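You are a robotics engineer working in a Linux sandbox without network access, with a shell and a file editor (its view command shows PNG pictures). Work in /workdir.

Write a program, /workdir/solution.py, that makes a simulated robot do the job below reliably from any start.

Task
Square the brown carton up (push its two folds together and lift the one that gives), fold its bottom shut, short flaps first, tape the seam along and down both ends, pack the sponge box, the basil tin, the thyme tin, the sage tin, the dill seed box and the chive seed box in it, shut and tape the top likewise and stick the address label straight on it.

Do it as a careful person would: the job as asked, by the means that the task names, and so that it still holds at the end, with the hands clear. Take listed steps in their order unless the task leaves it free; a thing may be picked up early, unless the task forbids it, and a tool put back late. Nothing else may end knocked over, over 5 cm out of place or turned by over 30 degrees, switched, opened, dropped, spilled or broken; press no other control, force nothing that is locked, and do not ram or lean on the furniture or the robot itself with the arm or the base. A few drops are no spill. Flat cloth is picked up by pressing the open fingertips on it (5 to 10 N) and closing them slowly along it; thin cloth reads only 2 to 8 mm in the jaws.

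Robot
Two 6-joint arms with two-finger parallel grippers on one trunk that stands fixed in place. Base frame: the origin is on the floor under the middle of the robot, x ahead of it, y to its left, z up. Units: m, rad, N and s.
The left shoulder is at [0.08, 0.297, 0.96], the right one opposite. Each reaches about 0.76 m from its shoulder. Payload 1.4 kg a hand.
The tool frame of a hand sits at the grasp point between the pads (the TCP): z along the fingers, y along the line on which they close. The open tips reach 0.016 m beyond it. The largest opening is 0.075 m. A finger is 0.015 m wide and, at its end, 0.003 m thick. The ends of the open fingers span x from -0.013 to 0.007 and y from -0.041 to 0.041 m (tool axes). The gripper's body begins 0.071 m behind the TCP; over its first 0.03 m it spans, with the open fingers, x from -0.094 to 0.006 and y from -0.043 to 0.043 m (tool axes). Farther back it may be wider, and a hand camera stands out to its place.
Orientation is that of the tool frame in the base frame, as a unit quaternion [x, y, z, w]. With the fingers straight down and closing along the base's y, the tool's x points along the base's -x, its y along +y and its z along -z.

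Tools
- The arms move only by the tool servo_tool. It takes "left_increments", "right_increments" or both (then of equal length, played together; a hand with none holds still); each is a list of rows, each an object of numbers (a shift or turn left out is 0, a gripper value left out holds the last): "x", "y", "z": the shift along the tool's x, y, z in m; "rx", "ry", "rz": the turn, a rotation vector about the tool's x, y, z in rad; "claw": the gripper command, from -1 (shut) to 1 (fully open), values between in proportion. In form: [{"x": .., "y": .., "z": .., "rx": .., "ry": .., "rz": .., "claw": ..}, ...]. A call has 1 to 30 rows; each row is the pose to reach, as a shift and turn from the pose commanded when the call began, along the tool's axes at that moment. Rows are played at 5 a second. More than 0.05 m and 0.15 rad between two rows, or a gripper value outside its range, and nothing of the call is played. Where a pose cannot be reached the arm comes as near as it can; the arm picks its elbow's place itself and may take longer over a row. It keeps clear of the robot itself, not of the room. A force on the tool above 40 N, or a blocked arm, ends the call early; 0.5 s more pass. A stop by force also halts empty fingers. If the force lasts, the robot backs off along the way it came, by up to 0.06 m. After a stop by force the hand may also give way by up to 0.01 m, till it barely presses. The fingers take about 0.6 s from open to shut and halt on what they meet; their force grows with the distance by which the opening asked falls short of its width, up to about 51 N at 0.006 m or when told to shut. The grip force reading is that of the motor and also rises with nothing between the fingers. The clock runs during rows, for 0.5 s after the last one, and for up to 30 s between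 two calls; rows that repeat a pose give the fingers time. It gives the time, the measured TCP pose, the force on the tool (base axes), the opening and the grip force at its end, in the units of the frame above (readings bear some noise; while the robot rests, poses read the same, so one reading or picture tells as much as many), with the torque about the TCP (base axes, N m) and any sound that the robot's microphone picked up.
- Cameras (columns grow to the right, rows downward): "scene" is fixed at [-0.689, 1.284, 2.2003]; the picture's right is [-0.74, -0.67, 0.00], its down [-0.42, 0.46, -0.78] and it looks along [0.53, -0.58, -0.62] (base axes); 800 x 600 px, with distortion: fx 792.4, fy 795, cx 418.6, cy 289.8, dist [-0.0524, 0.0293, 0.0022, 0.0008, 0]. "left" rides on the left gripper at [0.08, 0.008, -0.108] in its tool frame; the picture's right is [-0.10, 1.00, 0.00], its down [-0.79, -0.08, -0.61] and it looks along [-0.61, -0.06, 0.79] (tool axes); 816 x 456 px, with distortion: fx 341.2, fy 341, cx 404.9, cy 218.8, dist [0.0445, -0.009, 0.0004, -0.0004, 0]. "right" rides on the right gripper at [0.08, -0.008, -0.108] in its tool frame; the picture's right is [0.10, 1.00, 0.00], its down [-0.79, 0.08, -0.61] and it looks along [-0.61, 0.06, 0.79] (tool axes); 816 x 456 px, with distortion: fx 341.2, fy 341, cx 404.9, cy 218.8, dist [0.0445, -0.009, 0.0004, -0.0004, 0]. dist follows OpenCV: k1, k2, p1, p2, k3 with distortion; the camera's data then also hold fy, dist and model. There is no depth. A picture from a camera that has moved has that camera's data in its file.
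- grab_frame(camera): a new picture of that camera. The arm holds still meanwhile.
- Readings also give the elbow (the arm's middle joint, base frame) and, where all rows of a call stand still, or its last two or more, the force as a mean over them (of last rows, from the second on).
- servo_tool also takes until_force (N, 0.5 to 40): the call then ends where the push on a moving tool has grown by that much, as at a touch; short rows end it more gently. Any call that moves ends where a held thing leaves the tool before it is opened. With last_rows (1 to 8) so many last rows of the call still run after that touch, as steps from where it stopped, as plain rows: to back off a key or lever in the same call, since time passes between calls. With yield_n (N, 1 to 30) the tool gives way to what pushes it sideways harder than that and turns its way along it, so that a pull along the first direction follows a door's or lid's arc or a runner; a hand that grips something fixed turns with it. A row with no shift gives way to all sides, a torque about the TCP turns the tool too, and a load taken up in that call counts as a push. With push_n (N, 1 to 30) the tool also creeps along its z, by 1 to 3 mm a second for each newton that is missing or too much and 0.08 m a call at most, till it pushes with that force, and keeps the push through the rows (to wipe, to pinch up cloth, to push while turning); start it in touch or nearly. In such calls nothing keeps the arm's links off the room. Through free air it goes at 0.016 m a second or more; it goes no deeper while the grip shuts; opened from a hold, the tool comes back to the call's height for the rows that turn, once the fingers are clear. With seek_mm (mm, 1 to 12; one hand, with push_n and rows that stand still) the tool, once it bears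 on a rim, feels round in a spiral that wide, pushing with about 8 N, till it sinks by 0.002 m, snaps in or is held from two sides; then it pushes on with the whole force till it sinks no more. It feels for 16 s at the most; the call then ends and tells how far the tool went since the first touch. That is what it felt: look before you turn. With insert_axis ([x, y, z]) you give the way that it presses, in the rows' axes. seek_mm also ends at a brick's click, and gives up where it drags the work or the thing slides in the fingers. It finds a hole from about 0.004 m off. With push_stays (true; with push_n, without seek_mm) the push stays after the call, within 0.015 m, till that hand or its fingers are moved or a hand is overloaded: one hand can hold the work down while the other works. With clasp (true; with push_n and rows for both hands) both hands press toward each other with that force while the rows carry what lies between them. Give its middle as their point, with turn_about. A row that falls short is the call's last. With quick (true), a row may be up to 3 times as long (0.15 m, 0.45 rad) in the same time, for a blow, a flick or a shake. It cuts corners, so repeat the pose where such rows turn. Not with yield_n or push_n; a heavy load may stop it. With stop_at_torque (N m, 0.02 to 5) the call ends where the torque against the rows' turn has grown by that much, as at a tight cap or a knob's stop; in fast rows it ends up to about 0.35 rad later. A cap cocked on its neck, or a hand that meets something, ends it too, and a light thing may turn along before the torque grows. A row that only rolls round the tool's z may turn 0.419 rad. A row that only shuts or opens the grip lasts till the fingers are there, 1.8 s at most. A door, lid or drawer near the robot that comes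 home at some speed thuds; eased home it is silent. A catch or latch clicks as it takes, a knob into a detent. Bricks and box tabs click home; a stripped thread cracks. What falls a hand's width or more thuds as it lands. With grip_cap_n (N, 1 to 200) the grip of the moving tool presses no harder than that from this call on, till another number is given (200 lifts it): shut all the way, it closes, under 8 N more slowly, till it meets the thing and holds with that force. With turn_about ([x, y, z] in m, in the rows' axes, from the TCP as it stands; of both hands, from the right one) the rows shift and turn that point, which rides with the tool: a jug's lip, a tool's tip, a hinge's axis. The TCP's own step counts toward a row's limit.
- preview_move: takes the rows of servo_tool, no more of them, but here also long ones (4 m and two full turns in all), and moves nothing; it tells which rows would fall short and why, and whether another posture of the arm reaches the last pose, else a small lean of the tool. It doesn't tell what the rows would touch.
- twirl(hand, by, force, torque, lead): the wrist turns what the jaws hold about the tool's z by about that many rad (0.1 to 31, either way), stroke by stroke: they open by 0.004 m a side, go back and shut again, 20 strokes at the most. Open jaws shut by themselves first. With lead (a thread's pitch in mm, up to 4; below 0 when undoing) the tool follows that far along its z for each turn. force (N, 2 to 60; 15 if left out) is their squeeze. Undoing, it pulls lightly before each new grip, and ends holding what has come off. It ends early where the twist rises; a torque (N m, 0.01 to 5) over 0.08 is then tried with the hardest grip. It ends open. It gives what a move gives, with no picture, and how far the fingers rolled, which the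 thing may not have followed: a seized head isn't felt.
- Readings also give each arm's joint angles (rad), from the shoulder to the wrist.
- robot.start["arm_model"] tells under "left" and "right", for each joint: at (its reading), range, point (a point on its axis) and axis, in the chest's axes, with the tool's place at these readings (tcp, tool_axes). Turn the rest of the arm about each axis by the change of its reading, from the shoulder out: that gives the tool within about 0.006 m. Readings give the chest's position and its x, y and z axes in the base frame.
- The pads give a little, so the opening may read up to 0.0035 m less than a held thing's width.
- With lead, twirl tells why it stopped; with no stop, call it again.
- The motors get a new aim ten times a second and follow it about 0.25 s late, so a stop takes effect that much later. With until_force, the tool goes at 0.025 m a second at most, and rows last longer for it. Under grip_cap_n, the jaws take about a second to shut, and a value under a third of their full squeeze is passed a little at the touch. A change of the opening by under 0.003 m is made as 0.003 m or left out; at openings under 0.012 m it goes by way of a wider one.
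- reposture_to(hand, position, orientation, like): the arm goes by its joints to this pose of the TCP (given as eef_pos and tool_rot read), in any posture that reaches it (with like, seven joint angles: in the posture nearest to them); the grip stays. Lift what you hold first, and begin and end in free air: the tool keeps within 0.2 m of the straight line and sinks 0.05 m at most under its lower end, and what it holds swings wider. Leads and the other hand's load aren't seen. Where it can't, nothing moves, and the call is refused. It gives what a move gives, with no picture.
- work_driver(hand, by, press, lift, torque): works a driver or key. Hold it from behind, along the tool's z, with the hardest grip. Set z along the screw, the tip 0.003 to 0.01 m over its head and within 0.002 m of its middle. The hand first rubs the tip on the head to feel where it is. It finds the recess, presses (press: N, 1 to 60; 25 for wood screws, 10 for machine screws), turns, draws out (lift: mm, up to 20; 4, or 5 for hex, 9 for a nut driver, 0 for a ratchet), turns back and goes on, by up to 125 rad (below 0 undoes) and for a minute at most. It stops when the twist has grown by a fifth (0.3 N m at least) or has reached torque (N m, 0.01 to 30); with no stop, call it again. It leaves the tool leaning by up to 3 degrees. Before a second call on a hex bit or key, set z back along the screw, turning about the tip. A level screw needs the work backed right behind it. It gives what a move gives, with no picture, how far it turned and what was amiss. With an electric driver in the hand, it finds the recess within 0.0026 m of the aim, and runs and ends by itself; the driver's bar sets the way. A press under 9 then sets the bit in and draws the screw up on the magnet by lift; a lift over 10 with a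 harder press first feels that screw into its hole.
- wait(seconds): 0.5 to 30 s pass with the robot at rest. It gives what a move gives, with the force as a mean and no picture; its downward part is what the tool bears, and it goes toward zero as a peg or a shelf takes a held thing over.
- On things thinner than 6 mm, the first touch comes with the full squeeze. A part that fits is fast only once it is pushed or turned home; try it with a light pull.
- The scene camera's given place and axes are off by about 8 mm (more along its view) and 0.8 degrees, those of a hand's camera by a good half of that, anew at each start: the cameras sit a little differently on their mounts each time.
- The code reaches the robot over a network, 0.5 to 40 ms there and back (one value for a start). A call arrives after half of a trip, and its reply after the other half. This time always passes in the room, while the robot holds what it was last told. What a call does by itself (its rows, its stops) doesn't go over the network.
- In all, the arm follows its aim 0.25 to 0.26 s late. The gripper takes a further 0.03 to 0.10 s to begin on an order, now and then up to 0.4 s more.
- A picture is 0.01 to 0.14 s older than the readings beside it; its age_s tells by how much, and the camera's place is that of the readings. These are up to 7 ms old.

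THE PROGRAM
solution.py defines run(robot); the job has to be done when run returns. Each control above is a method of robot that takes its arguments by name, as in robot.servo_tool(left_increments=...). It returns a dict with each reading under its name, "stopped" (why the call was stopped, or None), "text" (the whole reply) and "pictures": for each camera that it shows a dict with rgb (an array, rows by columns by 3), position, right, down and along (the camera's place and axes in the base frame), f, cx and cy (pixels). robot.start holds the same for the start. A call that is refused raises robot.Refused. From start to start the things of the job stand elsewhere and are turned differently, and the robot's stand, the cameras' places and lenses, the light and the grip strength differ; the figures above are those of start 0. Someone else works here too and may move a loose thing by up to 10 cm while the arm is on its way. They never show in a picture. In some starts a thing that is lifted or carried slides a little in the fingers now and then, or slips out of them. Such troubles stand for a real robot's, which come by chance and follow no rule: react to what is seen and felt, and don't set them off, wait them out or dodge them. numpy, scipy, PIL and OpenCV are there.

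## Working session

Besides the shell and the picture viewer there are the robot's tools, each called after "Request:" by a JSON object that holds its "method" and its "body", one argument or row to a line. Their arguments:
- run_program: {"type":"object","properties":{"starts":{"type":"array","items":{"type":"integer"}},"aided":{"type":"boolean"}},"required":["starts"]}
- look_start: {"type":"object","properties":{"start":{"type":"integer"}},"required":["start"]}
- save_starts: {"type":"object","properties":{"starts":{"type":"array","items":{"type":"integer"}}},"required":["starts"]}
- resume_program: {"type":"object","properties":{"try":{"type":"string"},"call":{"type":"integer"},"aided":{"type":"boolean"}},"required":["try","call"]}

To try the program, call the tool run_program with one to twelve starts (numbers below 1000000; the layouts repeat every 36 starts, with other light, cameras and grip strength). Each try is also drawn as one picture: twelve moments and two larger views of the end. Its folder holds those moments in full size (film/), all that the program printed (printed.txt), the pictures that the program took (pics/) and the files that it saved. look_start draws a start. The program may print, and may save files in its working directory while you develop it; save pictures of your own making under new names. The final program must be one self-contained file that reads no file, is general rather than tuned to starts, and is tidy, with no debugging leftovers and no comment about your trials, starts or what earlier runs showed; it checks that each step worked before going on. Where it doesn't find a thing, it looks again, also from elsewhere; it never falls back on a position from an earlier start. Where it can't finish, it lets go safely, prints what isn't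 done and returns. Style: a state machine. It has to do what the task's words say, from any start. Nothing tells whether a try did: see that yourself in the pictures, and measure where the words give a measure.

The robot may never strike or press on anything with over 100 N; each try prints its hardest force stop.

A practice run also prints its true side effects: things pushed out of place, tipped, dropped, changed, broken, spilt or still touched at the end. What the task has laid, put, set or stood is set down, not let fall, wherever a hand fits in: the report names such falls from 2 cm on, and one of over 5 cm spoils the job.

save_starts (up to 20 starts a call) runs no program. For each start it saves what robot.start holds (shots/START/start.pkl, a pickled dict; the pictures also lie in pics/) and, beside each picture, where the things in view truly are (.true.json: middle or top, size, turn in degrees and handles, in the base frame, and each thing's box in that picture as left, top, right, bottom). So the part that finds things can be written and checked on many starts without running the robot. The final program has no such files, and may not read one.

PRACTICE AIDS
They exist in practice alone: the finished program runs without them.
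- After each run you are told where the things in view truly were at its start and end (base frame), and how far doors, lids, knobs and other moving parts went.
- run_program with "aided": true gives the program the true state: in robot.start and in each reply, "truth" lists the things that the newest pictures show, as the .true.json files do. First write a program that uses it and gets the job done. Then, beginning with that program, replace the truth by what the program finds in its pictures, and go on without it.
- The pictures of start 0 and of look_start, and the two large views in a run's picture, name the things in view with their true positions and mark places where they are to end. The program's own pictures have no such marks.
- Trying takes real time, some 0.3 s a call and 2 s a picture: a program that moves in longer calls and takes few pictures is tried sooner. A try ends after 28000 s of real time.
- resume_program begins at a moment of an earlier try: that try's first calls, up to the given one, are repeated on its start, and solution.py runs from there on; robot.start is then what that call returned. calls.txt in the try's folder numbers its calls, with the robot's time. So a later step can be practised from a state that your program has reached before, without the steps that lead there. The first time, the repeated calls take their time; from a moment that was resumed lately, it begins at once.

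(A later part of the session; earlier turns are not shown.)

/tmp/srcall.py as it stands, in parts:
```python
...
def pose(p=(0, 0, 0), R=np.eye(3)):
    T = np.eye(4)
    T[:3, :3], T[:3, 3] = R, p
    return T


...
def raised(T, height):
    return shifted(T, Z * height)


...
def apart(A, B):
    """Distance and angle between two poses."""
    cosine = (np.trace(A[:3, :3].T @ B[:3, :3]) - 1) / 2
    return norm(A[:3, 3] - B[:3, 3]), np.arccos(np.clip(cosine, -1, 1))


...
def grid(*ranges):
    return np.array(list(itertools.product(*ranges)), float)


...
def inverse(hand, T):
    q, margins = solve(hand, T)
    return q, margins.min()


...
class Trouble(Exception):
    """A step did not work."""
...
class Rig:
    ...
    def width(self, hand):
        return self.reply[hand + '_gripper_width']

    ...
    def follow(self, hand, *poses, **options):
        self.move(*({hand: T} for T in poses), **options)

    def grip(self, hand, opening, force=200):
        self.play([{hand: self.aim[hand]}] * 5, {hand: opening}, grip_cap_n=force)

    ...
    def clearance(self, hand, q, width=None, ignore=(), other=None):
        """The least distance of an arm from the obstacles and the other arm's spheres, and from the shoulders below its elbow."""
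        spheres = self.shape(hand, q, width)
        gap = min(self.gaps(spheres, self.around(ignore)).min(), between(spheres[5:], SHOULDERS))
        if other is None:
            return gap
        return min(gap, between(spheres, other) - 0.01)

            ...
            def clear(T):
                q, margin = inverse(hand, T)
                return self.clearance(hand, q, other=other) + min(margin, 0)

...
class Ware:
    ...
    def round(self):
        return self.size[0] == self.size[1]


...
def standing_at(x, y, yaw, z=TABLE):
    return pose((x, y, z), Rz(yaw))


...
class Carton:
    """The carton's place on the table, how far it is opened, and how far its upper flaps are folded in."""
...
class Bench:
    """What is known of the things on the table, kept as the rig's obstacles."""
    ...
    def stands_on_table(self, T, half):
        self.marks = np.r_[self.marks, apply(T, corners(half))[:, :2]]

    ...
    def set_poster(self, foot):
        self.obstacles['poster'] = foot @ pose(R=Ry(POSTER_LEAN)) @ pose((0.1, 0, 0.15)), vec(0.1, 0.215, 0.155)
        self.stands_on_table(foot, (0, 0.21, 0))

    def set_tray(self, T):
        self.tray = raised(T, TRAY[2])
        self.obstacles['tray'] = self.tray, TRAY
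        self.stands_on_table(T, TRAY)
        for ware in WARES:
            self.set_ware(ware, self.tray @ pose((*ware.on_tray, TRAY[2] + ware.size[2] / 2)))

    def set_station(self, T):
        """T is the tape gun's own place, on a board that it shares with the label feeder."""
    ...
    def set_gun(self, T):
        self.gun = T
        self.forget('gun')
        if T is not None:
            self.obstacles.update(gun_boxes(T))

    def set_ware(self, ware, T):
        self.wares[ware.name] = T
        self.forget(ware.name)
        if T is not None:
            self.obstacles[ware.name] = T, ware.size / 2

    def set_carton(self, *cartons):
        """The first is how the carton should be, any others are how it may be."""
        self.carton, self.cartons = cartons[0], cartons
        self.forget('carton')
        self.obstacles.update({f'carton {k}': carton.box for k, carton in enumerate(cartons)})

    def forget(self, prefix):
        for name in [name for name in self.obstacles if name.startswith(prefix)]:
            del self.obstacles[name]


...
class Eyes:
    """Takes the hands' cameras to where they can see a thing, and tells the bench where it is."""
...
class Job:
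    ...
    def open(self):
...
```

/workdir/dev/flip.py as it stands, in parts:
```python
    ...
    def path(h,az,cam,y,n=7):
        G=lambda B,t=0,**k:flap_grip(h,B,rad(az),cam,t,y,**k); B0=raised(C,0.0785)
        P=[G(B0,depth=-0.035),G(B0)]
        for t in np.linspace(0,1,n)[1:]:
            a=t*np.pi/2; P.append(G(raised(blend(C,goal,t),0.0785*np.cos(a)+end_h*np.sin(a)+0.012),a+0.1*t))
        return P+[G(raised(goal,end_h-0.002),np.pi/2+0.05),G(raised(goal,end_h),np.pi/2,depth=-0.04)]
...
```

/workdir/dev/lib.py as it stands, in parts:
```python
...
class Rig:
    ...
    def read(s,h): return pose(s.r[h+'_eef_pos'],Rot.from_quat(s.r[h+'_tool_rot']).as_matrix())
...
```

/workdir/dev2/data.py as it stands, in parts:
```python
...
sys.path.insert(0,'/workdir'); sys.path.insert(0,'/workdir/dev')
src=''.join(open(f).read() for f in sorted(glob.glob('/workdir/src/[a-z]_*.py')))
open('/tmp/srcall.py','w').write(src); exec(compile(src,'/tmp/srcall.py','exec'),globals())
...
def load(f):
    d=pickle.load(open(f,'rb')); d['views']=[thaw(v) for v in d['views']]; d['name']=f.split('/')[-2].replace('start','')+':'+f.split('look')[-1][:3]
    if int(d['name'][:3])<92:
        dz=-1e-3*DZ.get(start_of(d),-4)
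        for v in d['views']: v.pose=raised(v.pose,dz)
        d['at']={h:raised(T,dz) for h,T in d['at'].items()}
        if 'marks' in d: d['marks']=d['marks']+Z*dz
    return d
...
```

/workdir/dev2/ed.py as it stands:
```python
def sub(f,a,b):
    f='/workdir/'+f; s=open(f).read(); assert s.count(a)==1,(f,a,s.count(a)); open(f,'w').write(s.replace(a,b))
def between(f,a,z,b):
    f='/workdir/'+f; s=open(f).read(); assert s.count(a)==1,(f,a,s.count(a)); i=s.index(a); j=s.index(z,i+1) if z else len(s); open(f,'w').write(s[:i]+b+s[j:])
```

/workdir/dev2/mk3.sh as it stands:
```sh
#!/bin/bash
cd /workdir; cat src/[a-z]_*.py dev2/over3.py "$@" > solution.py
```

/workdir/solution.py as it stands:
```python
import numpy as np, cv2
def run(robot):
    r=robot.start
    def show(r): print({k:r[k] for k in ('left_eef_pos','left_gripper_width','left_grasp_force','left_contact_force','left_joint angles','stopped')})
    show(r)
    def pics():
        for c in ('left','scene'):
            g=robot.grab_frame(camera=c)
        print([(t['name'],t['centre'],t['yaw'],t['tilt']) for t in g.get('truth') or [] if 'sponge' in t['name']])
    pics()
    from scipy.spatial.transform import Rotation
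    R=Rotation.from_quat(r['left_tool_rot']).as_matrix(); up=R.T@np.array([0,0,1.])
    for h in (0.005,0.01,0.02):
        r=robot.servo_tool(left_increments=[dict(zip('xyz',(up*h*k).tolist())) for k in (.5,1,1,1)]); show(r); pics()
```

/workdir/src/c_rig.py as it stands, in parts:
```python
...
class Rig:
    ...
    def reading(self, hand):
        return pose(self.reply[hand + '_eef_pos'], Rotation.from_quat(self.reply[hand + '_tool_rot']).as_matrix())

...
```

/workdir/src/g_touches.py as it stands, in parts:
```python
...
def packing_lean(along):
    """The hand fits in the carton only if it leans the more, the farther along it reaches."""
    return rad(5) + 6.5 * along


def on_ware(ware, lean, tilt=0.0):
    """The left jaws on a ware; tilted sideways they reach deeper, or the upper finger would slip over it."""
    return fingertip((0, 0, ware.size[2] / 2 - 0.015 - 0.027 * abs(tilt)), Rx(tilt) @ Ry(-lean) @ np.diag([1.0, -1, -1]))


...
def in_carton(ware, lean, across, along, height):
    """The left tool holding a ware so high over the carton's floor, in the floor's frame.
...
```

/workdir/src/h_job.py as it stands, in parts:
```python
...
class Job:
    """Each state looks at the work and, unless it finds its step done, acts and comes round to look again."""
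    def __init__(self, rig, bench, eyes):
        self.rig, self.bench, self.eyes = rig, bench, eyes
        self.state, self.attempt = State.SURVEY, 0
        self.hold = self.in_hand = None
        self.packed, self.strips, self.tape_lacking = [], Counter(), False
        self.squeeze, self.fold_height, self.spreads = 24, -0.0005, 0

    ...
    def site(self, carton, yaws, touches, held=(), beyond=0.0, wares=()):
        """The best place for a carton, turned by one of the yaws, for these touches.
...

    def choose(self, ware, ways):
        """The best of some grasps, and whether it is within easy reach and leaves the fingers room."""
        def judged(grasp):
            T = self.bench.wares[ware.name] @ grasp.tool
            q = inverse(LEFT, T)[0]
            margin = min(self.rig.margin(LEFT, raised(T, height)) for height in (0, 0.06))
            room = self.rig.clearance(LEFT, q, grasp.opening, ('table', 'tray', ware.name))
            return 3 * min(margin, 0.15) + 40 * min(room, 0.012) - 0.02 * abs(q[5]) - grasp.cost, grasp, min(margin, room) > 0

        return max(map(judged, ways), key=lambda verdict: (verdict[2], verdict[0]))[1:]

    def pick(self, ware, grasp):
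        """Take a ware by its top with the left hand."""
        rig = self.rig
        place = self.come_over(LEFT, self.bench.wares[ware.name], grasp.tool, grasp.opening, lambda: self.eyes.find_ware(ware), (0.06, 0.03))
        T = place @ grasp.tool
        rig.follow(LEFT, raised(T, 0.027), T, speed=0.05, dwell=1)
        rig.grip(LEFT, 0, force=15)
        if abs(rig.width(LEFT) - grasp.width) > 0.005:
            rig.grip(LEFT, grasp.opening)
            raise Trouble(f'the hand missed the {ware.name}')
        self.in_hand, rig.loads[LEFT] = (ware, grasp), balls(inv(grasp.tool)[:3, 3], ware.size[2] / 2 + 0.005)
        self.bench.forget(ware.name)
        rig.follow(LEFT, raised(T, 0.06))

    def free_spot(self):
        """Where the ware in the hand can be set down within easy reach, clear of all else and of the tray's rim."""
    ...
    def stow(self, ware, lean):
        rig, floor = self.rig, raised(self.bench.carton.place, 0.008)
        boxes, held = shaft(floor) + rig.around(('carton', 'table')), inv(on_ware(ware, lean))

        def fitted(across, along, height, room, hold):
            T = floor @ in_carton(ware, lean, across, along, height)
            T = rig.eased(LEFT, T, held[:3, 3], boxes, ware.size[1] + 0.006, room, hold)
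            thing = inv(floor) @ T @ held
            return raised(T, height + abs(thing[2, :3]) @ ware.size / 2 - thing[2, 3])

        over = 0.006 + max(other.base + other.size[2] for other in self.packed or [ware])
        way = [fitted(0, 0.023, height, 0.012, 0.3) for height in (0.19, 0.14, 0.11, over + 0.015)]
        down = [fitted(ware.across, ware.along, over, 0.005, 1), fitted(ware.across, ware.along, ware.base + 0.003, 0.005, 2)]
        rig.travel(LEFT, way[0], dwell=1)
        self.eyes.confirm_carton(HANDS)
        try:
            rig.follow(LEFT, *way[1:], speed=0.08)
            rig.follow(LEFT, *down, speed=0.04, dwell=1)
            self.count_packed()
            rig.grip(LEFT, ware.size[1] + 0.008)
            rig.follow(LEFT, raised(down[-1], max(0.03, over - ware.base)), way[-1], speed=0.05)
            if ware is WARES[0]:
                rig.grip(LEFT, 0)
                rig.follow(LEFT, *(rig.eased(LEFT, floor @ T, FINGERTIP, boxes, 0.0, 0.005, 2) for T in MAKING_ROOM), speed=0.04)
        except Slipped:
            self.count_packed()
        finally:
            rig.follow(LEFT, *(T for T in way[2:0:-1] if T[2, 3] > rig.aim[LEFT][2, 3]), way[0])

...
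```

Request:
{"method": "resume_program", "body": {
  "try": "117_start20",
  "call": 437,
  "aided": true
}}

```text
start 20: the program ran to its end; ended at 1108 s after 11 calls; force stops 0; side effects: pa sponges is still touched; picture: runs/118_start20/film.png
truly, at the start (base frame, m): sponge box middle [0.616, 0.514, 0.77], turned -81.0 degrees; brown carton inside top [0.504, 0.166, 0.818], turned -106.0 degrees; basil tin middle [0.458, 0.399, 0.765], turned -92.0 degrees; thyme tin middle [0.545, 0.408, 0.765], turned -84.0 degrees; sage tin middle [0.633, 0.418, 0.765], turned -76.0 degrees; dill seed box middle [0.445, 0.495, 0.761], turned -86.0 degrees; chive seed box middle [0.526, 0.504, 0.761], turned -84.0 degrees; address label middle [0.531, -0.331, 0.824], turned -92.0 degrees; brown carton back bottom flap middle [0.42, 0.035, 0.751], turned to 0.0 degrees (shut 90.0, open 0.0); brown carton right bottom flap middle [0.414, 0.0, 0.744], turned to -0.0 degrees (shut 90.0, open 0.0); brown carton back wall middle [0.505, 0.01, 0.751], turned to 178.0 degrees (shut 90.0, open 0.0); brown carton front bottom flap middle [0.462, 0.179, 0.742], turned to 0.0 degrees (shut 90.0, open 0.0); brown carton left bottom flap middle [0.475, 0.211, 0.748], turned to 0.0 degrees (shut 90.0, open 0.0); brown carton back top flap middle [0.591, -0.015, 0.751], turned to 0.0 degrees (shut 90.0, open 0.0); brown carton left wall middle [0.557, 0.187, 0.748], turned to 2.0 degrees (shut 90.0, open 0.0); green tape gun middle [0.541, -0.195, 0.778], turned -2.0 degrees
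truly, at the end (base frame, m): brown carton middle [0.508, 0.164, 0.792], turned -96.0 degrees; sponge box middle [0.613, 0.513, 0.799], turned -82.0 degrees; brown carton inside top [0.432, 0.171, 0.748], turned -96.0 degrees; basil tin middle [0.458, 0.399, 0.765], turned -92.0 degrees; thyme tin middle [0.545, 0.408, 0.765], turned -84.0 degrees; sage tin middle [0.633, 0.418, 0.765], turned -76.0 degrees; dill seed box middle [0.445, 0.495, 0.761], turned -86.0 degrees; chive seed box middle [0.527, 0.504, 0.761], turned -84.0 degrees; address label middle [0.531, -0.331, 0.824], turned -92.0 degrees; goods board middle [0.54, 0.458, 0.744], turned -84.0 degrees; green tape gun middle [0.423, -0.212, 0.778], turned 68.0 degrees; brown carton left wall middle [0.442, 0.28, 0.792], turned to 87.4 degrees (shut 90.0, open 0.0); brown carton left top flap middle [0.442, 0.279, 0.877], turned to 0.4 degrees (shut 90.0, open 0.0); label feeder middle [0.557, -0.332, 0.786], turned -92.0 degrees; brown carton left bottom flap middle [0.44, 0.241, 0.746], turned to 90.3 degrees (shut 90.0, open 0.0); tape board middle [0.539, -0.263, 0.744], turned -92.0 degrees
truly, parts that move: brown carton back bottom flap turns from 90 (shut) to 0 (open) degrees: 0 at the start, -9.8 to 90.4 on the way, 90.1 at the end; brown carton right bottom flap turns from 90 (shut) to 0 (open) degrees: -0 at the start, -0 to 155.9 on the way, 90.9 at the end; brown carton back wall turns from 90 (shut) to 0 (open) degrees: 178 at the start, 45 to 178 on the way, 92.6 at the end; brown carton front bottom flap turns from 90 (shut) to 0 (open) degrees: 0 at the start, -7.9 to 90.4 on the way, 90.2 at the end; brown carton left bottom flap turns from 90 (shut) to 0 (open) degrees: 0 at the start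, 0 to 155.1 on the way, 90.3 at the end; brown carton back top flap turns from 90 (shut) to 0 (open) degrees: 0 at the start, -0.5 to 1.9 on the way, 1.1 at the end; brown carton left wall turns from 90 (shut) to 0 (open) degrees: 2 at the start, 2 to 135.1 on the way, 87.4 at the end; brown carton left top flap turns from 90 (shut) to 0 (open) degrees: 0 at the start, 0 to 0.5 on the way, 0.4 at the end
{'left_eef_pos': [0.6151, 0.5055, 0.7758], 'left_gripper_width': 0.0592, 'left_grasp_force': 10.3, 'left_contact_force': [4.4, 0.4, 1.7], 'left_joint angles': [-0.286, 1.173, 0.0, 0.876, 0.716, 2.065, 1.401], 'stopped': None}
[('sponge box', [0.615, 0.514, 0.77], -82.0, 0)]
{'left_eef_pos': [0.6144, 0.5051, 0.7772], 'left_gripper_width': 0.0592, 'left_grasp_force': 10.8, 'left_contact_force': [2.9, 0.3, -2.6], 'left_joint angles': [-0.286, 1.171, 0.0, 0.874, 0.723, 2.065, 1.401], 'stopped': None}
[('sponge box', [0.614, 0.514, 0.77], -82.0, 0)]
{'left_eef_pos': [0.6137, 0.5047, 0.787], 'left_gripper_width': 0.0592, 'left_grasp_force': 11.1, 'left_contact_force': [1.3, 0.7, -2.3], 'left_joint angles': [-0.284, 1.162, 0.0, 0.852, 0.761, 2.065, 1.401], 'stopped': None}
[('sponge box', [0.613, 0.513, 0.78], -82.0, 0)]
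{'left_eef_pos': [0.6138, 0.5051, 0.8069], 'left_gripper_width': 0.0592, 'left_grasp_force': 10.4, 'left_contact_force': [1.7, -0.4, -2.9], 'left_joint angles': [-0.286, 1.138, 0.0, 0.817, 0.819, 2.065, 1.401], 'stopped': None}
[('sponge box', [0.613, 0.513, 0.799], -82.0, 0)]
```

```bash
cd /workdir && python3 - <<'E'
import cv2,glob,numpy as np,json
fs=sorted(glob.glob('runs/117_start21/pics/*_left.png'))
print([f[-12:-9] for f in fs[-95:]])
print(json.load(open(fs[-40].replace('png','json'))).keys())
out=[]
for f in fs[-95:]:
    j=json.load(open(f.replace('png','json'))); out.append((f[-12:-9],np.round(j['position'],2).tolist(),round(j['along'][2],2)))
print(out)
E
```

```text
['029', '031', '033', '036', '038', '041', '043', '046', '048', '051', '053', '056', '058', '061', '063', '125', '130', '148', '153', '170', '176', '189', '194', '209', '213', '229', '234', '249', '255', '267', '283', '297', '309', '310', '357', '364', '376', '380', '385', '397', '402', '414', '418', '433', '437', '439', '441', '444', '449', '463', '467', '469', '475', '487', '491', '493', '498', '510', '514', '516', '521', '533', '537', '539', '544', '556', '561', '563', '568', '580', '587', '600', '605', '619', '623', '634', '638', '652', '657', '670', '675', '686', '692', '704', '709', '721', '733', '734', '780', '787', '798', '802', '828', '831', '851']
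dict_keys(['position', 'right', 'down', 'along', 'f', 'cx', 'cy', 'fy', 'dist', 'model', 'age_s'])
[('029', [0.2, 0.32, 1.11], -0.41), ('031', [0.31, 0.29, 1.08], -0.53), ('033', [0.26, 0.28, 1.03], -0.25), ('036', [0.22, 0.4, 1.01], -0.32), ('038', [0.32, 0.38, 1.09], -0.34), ('041', [0.44, 0.47, 1.02], -0.11), ('043', [0.43, 0.37, 1.1], -0.46), ('046', [0.51, 0.38, 0.98], -0.22), ('048', [0.26, 0.41, 0.96], -0.06), ('051', [0.25, 0.24, 1.07], -0.51), ('053', [0.23, 0.32, 1.14], -0.44), ('056', [0.26, 0.01, 0.98], -0.2), ('058', [0.28, 0.01, 0.98], -0.25), ('061', [0.2, 0.13, 0.97], 0.07), ('063', [0.22, -0.06, 1.09], -0.5), ('125', [0.41, 0.3, 1.0], -0.79), ('130', [0.46, 0.32, 0.9], -0.62), ('148', [0.41, 0.3, 1.02], -0.8), ('153', [0.46, 0.32, 0.89], -0.62), ('170', [0.39, 0.23, 1.07], -0.77), ('176', [0.35, 0.18, 0.93], -0.08), ('189', [0.28, 0.25, 1.15], -0.76), ('194', [0.31, 0.09, 1.1], -0.51), ('209', [0.28, 0.24, 1.15], -0.79), ('213', [0.31, 0.2, 1.07], -0.64), ('229', [0.28, 0.24, 1.15], -0.79), ('234', [0.45, 0.1, 1.03], -0.46), ('249', [0.28, 0.24, 1.15], -0.79), ('255', [0.44, 0.1, 1.02], -0.18), ('267', [0.29, 0.24, 1.13], -0.76), ('283', [0.32, 0.2, 1.02], -0.57), ('297', [0.25, 0.17, 1.13], -0.72), ('309', [0.36, 0.12, 1.1], -0.53), ('310', [0.36, 0.12, 1.1], -0.53), ('357', [0.22, 0.11, 1.09], -0.75), ('364', [0.26, 0.07, 1.02], -0.58), ('376', [0.29, 0.24, 1.09], -0.79), ('380', [0.34, 0.28, 1.08], -0.77), ('385', [0.24, 0.21, 0.86], 0.16), ('397', [0.27, 0.23, 1.07], -0.77), ('402', [0.28, 0.21, 0.82], 0.11), ('414', [0.28, 0.23, 1.09], -0.77), ('418', [0.32, 0.21, 0.94], -0.58), ('433', [0.29, 0.34, 1.09], -0.8), ('437', [0.45, 0.47, 1.0], -0.97), ('439', [0.44, 0.4, 1.0], -0.94), ('441', [0.48, 0.33, 0.93], -0.53), ('444', [0.47, 0.33, 0.9], -0.53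), ('449', [0.46, 0.19, 1.12], -0.86), ('463', [0.28, 0.34, 1.09], -0.8), ('467', [0.5, 0.48, 0.97], -0.94), ('469', [0.5, 0.48, 0.94], -0.94), ('475', [0.46, 0.19, 1.1], -0.91), ('487', [0.29, 0.34, 1.09], -0.81), ('491', [0.39, 0.42, 0.94], -0.69), ('493', [0.39, 0.42, 0.91], -0.69), ('498', [0.46, 0.19, 1.1], -0.89), ('510', [0.29, 0.34, 1.09], -0.8), ('514', [0.42, 0.33, 0.96], -0.83), ('516', [0.42, 0.33, 0.93], -0.83), ('521', [0.46, 0.19, 1.1], -0.9), ('533', [0.28, 0.34, 1.09], -0.81), ('537', [0.46, 0.51, 0.9], -0.51), ('539', [0.46, 0.5, 0.88], -0.51), ('544', [0.46, 0.19, 1.1], -0.88), ('556', [0.28, 0.34, 1.09], -0.81), ('561', [0.56, 0.5, 0.95], -0.84), ('563', [0.56, 0.5, 0.92], -0.84), ('568', [0.46, 0.19, 1.09], -0.91), ('580', [0.28, 0.34, 1.09], -0.8), ('587', [0.42, 0.35, 0.95], -0.58), ('600', [0.35, 0.18, 1.14], -0.88), ('605', [0.33, 0.1, 1.02], -0.5), ('619', [0.32, 0.24, 1.09], -0.76), ('623', [0.36, 0.22, 0.94], -0.57), ('634', [0.32, 0.23, 1.09], -0.76), ('638', [0.33, 0.21, 1.0], -0.64), ('652', [0.32, 0.24, 1.09], -0.76), ('657', [0.47, 0.12, 0.95], -0.45), ('670', [0.32, 0.24, 1.09], -0.76), ('675', [0.35, 0.22, 0.95], -0.58), ('686', [0.32, 0.23, 1.09], -0.76), ('692', [0.46, 0.11, 0.95], -0.19), ('704', [0.32, 0.23, 1.07], -0.76), ('709', [0.35, 0.22, 0.94], -0.57), ('721', [0.23, 0.1, 1.07], -0.71), ('733', [0.37, 0.12, 1.04], -0.58), ('734', [0.37, 0.12, 1.04], -0.58), ('780', [0.23, 0.11, 1.05], -0.75), ('787', [0.26, 0.1, 0.94], -0.57), ('798', [0.32, 0.22, 1.05], -0.76), ('802', [0.38, 0.26, 1.03], -0.76), ('828', [0.32, 0.18, 1.01], -0.64), ('831', [0.32, 0.18, 1.01], -0.64), ('851', [0.32, 0.22, 1.05], -0.76)]
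```

```bash
cd /workdir && python3 - <<'E'
import cv2,glob,numpy as np
ims=[cv2.imread(f'runs/117_start21/pics/{k}_left.png') for k in ('498','521','539','544','568','600')]
ims=[cv2.resize(i,None,fx=0.75,fy=0.75) for i in ims]
cv2.imwrite('/tmp/m.png',np.vstack([np.hstack(ims[i:i+2]) for i in (0,2,4)]))
E
```

```text
(no output)
```

View /tmp/m.png

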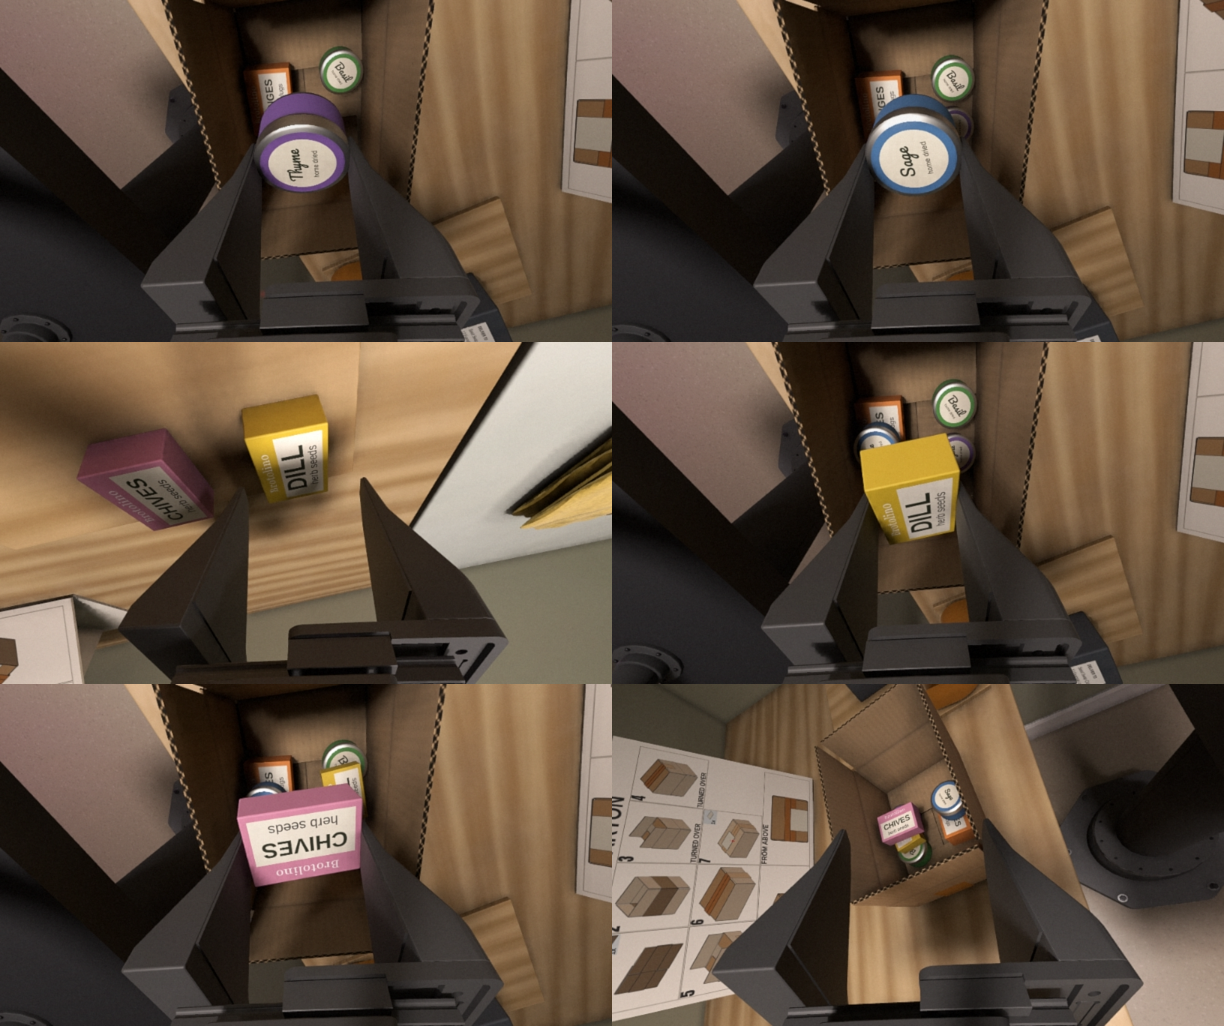

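```bash
cd /workdir && cp -r src old/src_ctx21a && python3 - <<'E'
import sys; sys.path.insert(0,'dev2')
from ed import *
g='src/g_touches.py'; h='src/h_job.py'
between(g,'@dataclass\nclass Grasp:','def in_carton(','''@dataclass
class Grasp:
    """The left tool in a ware's frame, how it leans and tilts, how wide the ware is in its jaws, and how much it is to be avoided."""
    tool: np.ndarray
    lean: float
    tilt: float
    width: float
    cost: float

    @property
    def opening(self):
        return min(JAW, self.width + 0.022)

    def holds(self, opening):
        """Tilted jaws may have the ware by its top edge, and then stand wider."""
        return -0.005 < opening - self.width < 0.005 + 0.025 * abs(self.tilt)


def grasps(ware, stowing):
    """The ways to take a ware by its top, either to stow it or merely to move it. The lower it is, the less the jaws may tilt."""
    ideal = packing_lean(ware.along) if stowing else 0
    turns = range(0, 360, 45 if ware.round else 180 if stowing or ware.size[0] > JAW else 90)
    leans = (-25, -15, -8, 0, 8) if stowing else (-40, -32, -24, -12, 0)
    tilts = min(10 * (ware.size[2] - 0.008), 0.24 if stowing else 0.34) * np.linspace(-1, 1, 5)
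    return [Grasp(pose(R=Rz(rad(turn))) @ on_ware(ware, ideal + rad(lean), tilt), ideal + rad(lean), tilt,
                  ware.size[int(turn % 180 == 0)], 0.3 * abs(rad(lean)) + 0.8 * abs(tilt))
            for turn, lean, tilt in grid(turns, leans, tilts)]


''')
E
sed -n '/^class Grasp/,/^def shaft/p' src/g_touches.py; cat dev2/ed.py
```

```text
class Grasp:
    """The left tool in a ware's frame, how it leans and tilts, how wide the ware is in its jaws, and how much it is to be avoided."""
    tool: np.ndarray
    lean: float
    tilt: float
    width: float
    cost: float

    @property
    def opening(self):
        return min(JAW, self.width + 0.022)

    def holds(self, opening):
        """Tilted jaws may have the ware by its top edge, and then stand wider."""
        return -0.005 < opening - self.width < 0.005 + 0.025 * abs(self.tilt)


def grasps(ware, stowing):
    """The ways to take a ware by its top, either to stow it or merely to move it. The lower it is, the less the jaws may tilt."""
    ideal = packing_lean(ware.along) if stowing else 0
    turns = range(0, 360, 45 if ware.round else 180 if stowing or ware.size[0] > JAW else 90)
    leans = (-25, -15, -8, 0, 8) if stowing else (-40, -32, -24, -12, 0)
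    tilts = min(10 * (ware.size[2] - 0.008), 0.24 if stowing else 0.34) * np.linspace(-1, 1, 5)
    return [Grasp(pose(R=Rz(rad(turn))) @ on_ware(ware, ideal + rad(lean), tilt), ideal + rad(lean), tilt,
                  ware.size[int(turn % 180 == 0)], 0.3 * abs(rad(lean)) + 0.8 * abs(tilt))
            for turn, lean, tilt in grid(turns, leans, tilts)]


def in_carton(ware, lean, across, along, height):
    """The left tool holding a ware so high over the carton's floor, in the floor's frame.

    A ware that is set down aslant tips over its low edge, which is allowed for."""
    tilt = lean - packing_lean(along)
    along += 0.42 * (ware.size[2] * np.sin(tilt) + ware.size[0] * np.sign(tilt) * (1 - np.cos(tilt)))
    R = Rz(np.pi / 2) @ Rx(-8 * across) @ Ry(lean - packing_lean(along))
    return pose((across, along, height + ware.size[2] / 2), R) @ on_ware(ware, lean)


def shaft(floor):
def sub(f,a,b):
    f='/workdir/'+f; s=open(f).read(); assert s.count(a)==1,(f,a,s.count(a)); open(f,'w').write(s.replace(a,b))
def between(f,a,z,b):
    f='/workdir/'+f; s=open(f).read(); assert s.count(a)==1,(f,a,s.count(a)); i=s.index(a); j=s.index(z,i+1) if z else len(s); open(f,'w').write(s[:i]+b+s[j:])
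```

```bash
cd /workdir && python3 - <<'E'
import sys; sys.path.insert(0,'dev2')
from ed import *
h='src/h_job.py'
sub(h,"self.packed, self.strips, self.tape_lacking = [], Counter(), False","self.packed, self.missed, self.strips, self.tape_lacking = [], [], Counter(), False")
between(h,'    def choose(self, ware, ways):','    def pick(','''    def choose(self, ware, ways):
        """The best of some grasps, and whether it is within easy reach, leaves the fingers room and has not missed twice."""
        def judged(grasp):
            T = self.bench.wares[ware.name] @ grasp.tool
            q = inverse(LEFT, T)[0]
            margin = min(self.rig.margin(LEFT, raised(T, height)) for height in (0, 0.06))
            room = self.rig.clearance(LEFT, q, grasp.opening, ('table', 'tray', ware.name))
            misses = sum(apart(grasp.tool, other.tool)[1] < 0.2 for other in self.missed)
            worth = 3 * min(margin, 0.15) + 40 * min(room, 0.012) - 0.02 * abs(q[5]) - grasp.cost - 0.15 * misses
            return worth, grasp, min(margin, room) > 0 and misses < 2

        return max(map(judged, ways), key=lambda verdict: (verdict[2], verdict[0]))[1:]

''')
sub(h,'''        T = place @ grasp.tool
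        rig.follow(LEFT, raised(T, 0.027), T, speed=0.05, dwell=1)
        rig.grip(LEFT, 0, force=15)
        if abs(rig.width(LEFT) - grasp.width) > 0.005:
            rig.grip(LEFT, grasp.opening)
            raise Trouble(f'the hand missed the {ware.name}')
''','''        T = place @ grasp.tool
        self.missed.append(grasp)
        rig.follow(LEFT, raised(T, 0.027), T, speed=0.05, dwell=1)
        rig.grip(LEFT, 0, force=15)
        if not grasp.holds(rig.width(LEFT)):
            rig.grip(LEFT, grasp.opening)
            raise Trouble(f'the hand missed the {ware.name}')
        self.missed.clear()
''')
sub(h,'''            thing = inv(floor) @ T @ held
            return raised(T, height + abs(thing[2, :3]) @ ware.size / 2 - thing[2, 3])
''','''            thing = inv(floor) @ T @ held
            aslant = (abs(thing[2, :3]) @ ware.size - ware.size[2]) / 2
            return raised(T, height + ware.size[2] / 2 + aslant * (1 if height >= over else 0.75) - thing[2, 3])
''')
sub(h,"rig.grip(LEFT, ware.size[1] + 0.008)","rig.grip(LEFT, max(ware.size[1], rig.width(LEFT)) + 0.008)")
E
cat > /tmp/g2.py <<'E'
import sys,glob
src=''.join(open(f).read() for f in sorted(glob.glob('/workdir/src/[a-z]_*.py'))); exec(src)
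class R0: start={h+k:v for h in HANDS for k,v in (('_eef_pos',[0.3,0.3*SIDE[h],1]),('_tool_rot',[0,1,0,0]),('_gripper_width',0.075))}
def sim(x,y,yaw,cy):
    rig=Rig(R0); bench=Bench(rig); job=Job(rig,bench,Eyes(rig,bench))
    bench.set_tray(standing_at(x,y,rad(yaw))); bench.set_station(standing_at(0.5,cy-0.37,0,GUN_HEIGHT)); bench.set_gun(job.parking)
    bench.set_poster(standing_at(0.7,cy,0)); bench.stands_on_table(standing_at(0.48,cy,0),(0.125,0.19,0))
    c=Carton(standing_at(0.45,cy-0.05,0),Lie.UPRIGHT,rad(88)); bench.set_carton(c)
    P=job.site(c,(-35,-20,-5),PACKING,wares=WARES); bench.set_carton(replace(c,place=P))
    out=[]
    for w in WARES:
        s=w.name[:3]
        for k in range(3):
            g,easy=job.choose(w,grasps(w,True))
            if easy: break
            m,e2=job.choose(w,grasps(w,False)); job.in_hand=(w,m); T=bench.wares[w.name]; bench.forget(w.name); rig.aim[LEFT]=raised(T@m.tool,0.06)
            spot=job.free_spot(); bench.set_ware(w,spot); s+=f'>[{deg(m.lean):.0f},{deg(m.tilt):.0f}{"" if e2 else " HARD"}]'
        out.append(s+f'({deg(g.lean-packing_lean(w.along)):.0f},{deg(g.tilt):.0f}){"" if easy else "FAIL"}'); bench.forget(w.name)
    print(x,y,yaw,'carton',P[:2,3].round(2),' '.join(out),flush=True)
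sim(0.54,0.458,-84,0.16); sim(0.537,0.418,-177,0.138)
r=np.random.default_rng(int(sys.argv[1]))
for _ in range(int(sys.argv[2])):
    y=round(r.uniform(0.28,0.5),2); sim(round(r.uniform(0.40,0.56),2),y,round(r.uniform(-180,180)),y-0.29)
E
(time OMP_NUM_THREADS=1 python3 /tmp/g2.py 1 16 > /tmp/a1.txt) 2>&1 | grep real & OMP_NUM_THREADS=1 python3 /tmp/g2.py 2 16 > /tmp/a2.txt; wait; cat /tmp/a1.txt; tail -n +3 /tmp/a2.txt
```

```text
real	0m25.038s
0.54 0.458 -84 carton [0.42 0.13] spo>[-40,19](0,0) bas(0,0) thy(-8,0) sag(-25,-14) dil(0,0) chi(0,0)
0.537 0.418 -177 carton [0.41 0.11] spo(-25,0) bas(0,0) thy(0,0) sag(0,0) dil(-25,-9) chi(-25,0)
0.55 0.39 -128 carton [0.41 0.11] spo>[-40,0](0,0) bas(0,0) thy(0,0) sag(0,7) dil(-15,0) chi(-25,0)
0.45 0.49 -28 carton [0.45 0.15] spo(0,0) bas(-8,0) thy(0,0) sag(-25,0) dil(0,0) chi(0,0)
0.47 0.46 18 carton [0.42 0.13] spo(0,0) bas(0,0) thy(0,0) sag(0,0) dil(0,0) chi(0,0)
0.52 0.29 14 carton [0.41 0.03] spo(0,0) bas(8,0) thy(-8,0) sag(0,0) dil(0,9) chi(0,0)
0.53 0.35 -71 carton [0.41 0.09] spo(-8,-14) bas(-8,0) thy(0,0) sag(0,14) dil(0,0) chi(0,0)
0.42 0.38 -35 carton [0.38 0.06] spo(0,0) bas(0,0) thy(0,0) sag(0,0) dil(0,0) chi(0,0)
0.44 0.32 90 carton [0.38 0.06] spo(8,0) bas(0,0) thy(0,0) sag(0,0) dil(0,0) chi(8,0)
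0.48 0.34 173 carton [0.4  0.07] spo(-15,0) bas(0,0) thy(0,0) sag(0,7) dil(-15,0) chi(-15,0)
0.52 0.49 15 carton [0.45 0.15] spo(-15,0) bas(-8,-14) thy(-15,0) sag(0,-14) dil(-8,0) chi(-8,0)
0.43 0.34 169 carton [0.38 0.06] spo(0,0) bas(0,0) thy(0,0) sag(0,0) dil(-8,0) chi(0,0)
0.42 0.39 44 carton [0.41 0.09] spo(0,0) bas(-15,0) thy(0,0) sag(0,0) dil(8,0) chi(0,0)
0.5 0.45 150 carton [0.42 0.13] spo(-8,0) bas(8,0) thy(0,0) sag(0,0) dil(-25,-9) chi(-25,0)
0.48 0.29 -15 carton [0.41 0.03] spo(0,0) bas(8,0) thy(0,0) sag(0,0) dil(0,5) chi(0,0)
0.5 0.29 127 carton [0.38 0.02] spo(-15,14) bas(0,0) thy(0,0) sag(0,0) dil(-25,-5) chi(-15,0)
0.44 0.41 122 carton [0.41 0.09] spo(0,0) bas(0,0) thy(0,0) sag(0,0) dil(0,0) chi(0,0)
0.48 0.39 91 carton [0.41 0.11] spo(0,0) bas(-8,-7) thy(0,0) sag(0,0) dil(0,-5) chi(0,0)
0.45 0.34 113 carton [0.38 0.06] spo(8,0) bas(0,0) thy(0,0) sag(0,0) dil(0,0) chi(0,0)
0.5 0.3 82 carton [0.4  0.07] spo(8,0) bas(-8,-7) thy(0,0) sag(0,0) dil(0,9) chi(-25,0)
0.41 0.32 -81 carton [0.38 0.06] spo(0,0) bas(0,0) thy(0,0) sag(0,0) dil(0,0) chi(0,0)
0.49 0.42 -126 carton [0.41 0.11] spo(-25,7) bas(0,0) thy(0,0) sag(0,0) dil(-8,0) chi(-15,0)
0.51 0.38 -28 carton [0.41 0.09] spo(-15,0) bas(-25,0) thy(-8,0) sag(0,14) dil(0,0) chi(0,0)
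0.55 0.42 66 carton [0.41 0.11] spo(0,0) bas>[-40,0](0,0) thy(-15,0) sag(0,0) dil(8,-5) chi(-15,0)
0.43 0.37 -55 carton [0.38 0.06] spo(0,0) bas(0,0) thy(0,0) sag(0,0) dil(0,0) chi(0,0)
0.54 0.39 99 carton [0.41 0.11] spo(0,0) bas>[-32,0](0,0) thy(0,0) sag(0,0) dil>[-32,0](0,0) chi(0,0)
0.55 0.35 -10 carton [0.41 0.09] spo(-15,0) bas(-25,7) thy(-15,0) sag(0,14) dil(0,0) chi(-8,0)
0.42 0.43 -142 carton [0.41 0.11] spo(-15,0) bas(0,0) thy(0,0) sag(0,0) dil(0,0) chi(0,0)
0.54 0.32 65 carton [0.41 0.09] spo(0,0) bas(0,-7) thy(-8,0) sag(0,0) dil(-25,9) chi(8,9)
0.5 0.47 -34 carton [0.44 0.14] spo(0,0) bas(-15,0) thy(-8,0) sag(-25,-14) dil(0,0) chi(0,0)
0.49 0.39 130 carton [0.4  0.09] spo(-25,7) bas(0,0) thy(0,0) sag(0,0) dil(8,0) chi(-8,0)
0.54 0.38 41 carton [0.41 0.11] spo(0,0) bas(8,14) thy(-15,0) sag(0,0) dil>[-12,0](0,0) chi(-8,0)
0.48 0.46 69 carton [0.42 0.13] spo(0,0) bas(-25,-14) thy(0,0) sag(0,0) dil(-15,0) chi(0,0)
0.48 0.35 -102 carton [0.43 0.09] spo(8,0) bas(0,0) thy(0,0) sag(-25,0) dil(0,0) chi(0,0)
```

```bash
cd /workdir; sed -n 80,200p dev2/over3.py | cut -c1-260; bash dev2/mk3.sh && python3 -c "import ast;ast.parse(open('solution.py').read());print('ok')"
```

```text
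def tell_carton(c): return f"{c.lie.name} {c.place[:2,3].round(3)} yaw {deg(yaw_of(c.place)):.0f} open {deg(c.opening):.0f} {deg(c.flaps).round()}"
_best=best; LAST=[None]
def best(fits): LAST[0]=_best(fits); return LAST[0]
class DevEyes(Eyes):
    count=0; taken=None
    def snap(s,h):
        v=Eyes.snap(s,h)
        if s.taken is not None: s.taken.append(v)
        return v
def watched(name,kind):
    def f(s,*a,**k):
        g,b=s.rig,s.bench
        if s.taken is not None: return getattr(Eyes,name)(s,*a,**k)
        s.taken=[]; before=dict(guesses=[plain(c) for c in b.cartons],gun0=b.gun,wares0=dict(b.wares)); t0=time.process_time(); r='TROUBLE'
        try: r=getattr(Eyes,name)(s,*a,**k); return r
        finally:
            views,s.taken=s.taken,None; t=g.truth; x=''
            if kind in ('carton','ends') and not isinstance(r,str):
                c=true_carton(g); x=tell_carton(b.carton)+f" dz {s.sight.values[3]*1e3:.0f} vs guess {off(before['guesses'][0][0],b.carton.place)}"+(f" ERR {off(c.place,b.carton.place)} {c.lie.name*(c.lie!=b.carton.lie)} {deg(c.opening):.0f} {deg(c.flaps).roun
            if kind=='ends': x+=f" bare {r} "+str([round(float(s.taped(side,d)),2) for side in (-1,1) for d in (0.012,0.032,0.05)])
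            if kind=='gun' and 'green tape gun' in g.fresh: u=t['green tape gun']; x=f"moved {off(before['gun0'],b.gun)} ERR {off(standing_at(*u['centre'][:2],rad(u['yaw'])),b.gun)}"
            if kind=='ware':
                w=a[0]; x=f"{w.name} moved {off(before['wares0'][w.name],b.wares[w.name])}"
                if w.name in g.fresh: u=t[w.name]; x+=f" ERR {off(standing_at(*u['centre'][:2],yaw_of(b.wares[w.name])),b.wares[w.name])[:2]} {0 if w.round else deg(wrap(yaw_of(b.wares[w.name])-rad(u['yaw']+90*(w.name[0]=='c')),np.pi)):.0f}"
            if kind in ('hold','hanging'): x=str((LAST[0].values*np.r_[1e3,1e3,57.3,1e3,57.3][:len(LAST[0].values)]).round(1))
            note(g,f"{kind} n{len(views)} share {LAST[0].share if LAST[0] and kind not in ('confirm','survey') else 0:.2f} cpu {time.process_time()-t0:.0f} {x} {r if isinstance(r,str) else ''}")
            s.count+=1; pickle.dump(dict(kind=kind,clock=g.reply['clock'],views=[frozen(v) for v in views],truth=g.truth,fresh=list(g.fresh),carton=plain(b.carton),gun=b.gun,station=b.station,tray=b.tray,at={h:g.at(h) for h in HANDS},errors=g.errors,args=[v.na
    setattr(DevEyes,name,f)
for n,k in dict(survey='survey',find_carton='carton',confirm_carton='confirm',sees_bare_end='ends',find_gun='gun',find_hold='hold',find_ware='ware',find_wares='wares',find_label='label',find_hanging_label='hanging').items(): watched(n,k)
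def mark(job):
    g,b=job.rig,job.bench
    g.marks.append(pickle.loads(pickle.dumps(dict(clock=g.reply['clock'],pos=g.reply['right_eef_pos']+g.reply['left_eef_pos'] if isinstance(g.reply['left_eef_pos'],list) else [*g.reply['right_eef_pos'],*g.reply['left_eef_pos']],tag=job.state.name,rig=dict(erro
        bench={k:getattr(b,k) for k in ('marks','station','gun','tray','wares')},cartons=[plain(c) for c in b.cartons],packed=len(job.packed),strips={k.name:v for k,v in job.strips.items()},job={k:getattr(job,k) for k in ('hold','tape_lacking','squeeze','fold_
def resume(job):
    g,b,r=job.rig,job.bench,job.rig.robot.start; p=[*r['right_eef_pos'],*r['left_eef_pos']]
    ms=[(abs(m['clock']-r['clock'])+100*norm(V(*p)-m['pos']),f,m) for f in sorted(glob.glob('/workdir/runs/*/marks3.pkl'))[-40:] for m in pickle.load(open(f,'rb'))]
    d,f,m=min(ms,key=lambda x:x[0]); print('resumed',f[14:-11],m['tag'],round(m['clock']),round(d,1))
    g.errors,g.loads,g.truth=m['rig']['errors'],m['rig']['loads'],m['rig']['truth']; g.aim={h:g.at(h) for h in HANDS}; g.obstacles.update(m['obstacles']); b.__dict__.update(m['bench']); job.__dict__.update(m['job'])
    b.set_carton(*[Carton(c[0],Lie[c[1]],c[2],c[3]) for c in m['cartons']]); job.packed=WARES[:m['packed']]; job.strips=Counter({Lie[k]:v for k,v in m['strips'].items()}); job.state=State[m['tag']]
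class DevJob(Job):
    last=None; until=()
    def recover(s,e):
        print('  at',round(s.rig.reply['clock']),' '.join(f'{x.name}:{x.lineno}' for x in traceback.extract_tb(e.__traceback__)[2:] if x.name not in ('play','move','f'))); note(s.rig,f'TROUBLE {e}'); return Job.recover(s,e)
def staged(name):
    def f(s):
        if s.state in s.until: return State.DONE
        if s.bench.carton: mark(s)
        note(s.rig,f'STATE {name} {s.attempt}')
        if s.state is not s.last: print(s.state.name,round(s.rig.reply['clock']),end='; ',flush=True); s.last=s.state
        return getattr(Job,name)(s)
    setattr(DevJob,name,f)
for st in State:
    if st is not State.DONE: staged(st.name.lower())
def begin(robot):
    g=DevRig(robot); b=Bench(g); g.job=job=DevJob(g,b,DevEyes(g,b))
    if robot.start['clock']>0: resume(job)
    return job
def run(robot):
    job=begin(robot)
    if robot.start['clock']>0: job.eyes.find_carton()
    job.carry_out(); job.until=(); job.leave(); print('END',job.state.name,round(job.rig.reply['clock']),'cpu',round(time.process_time()))
ok
```

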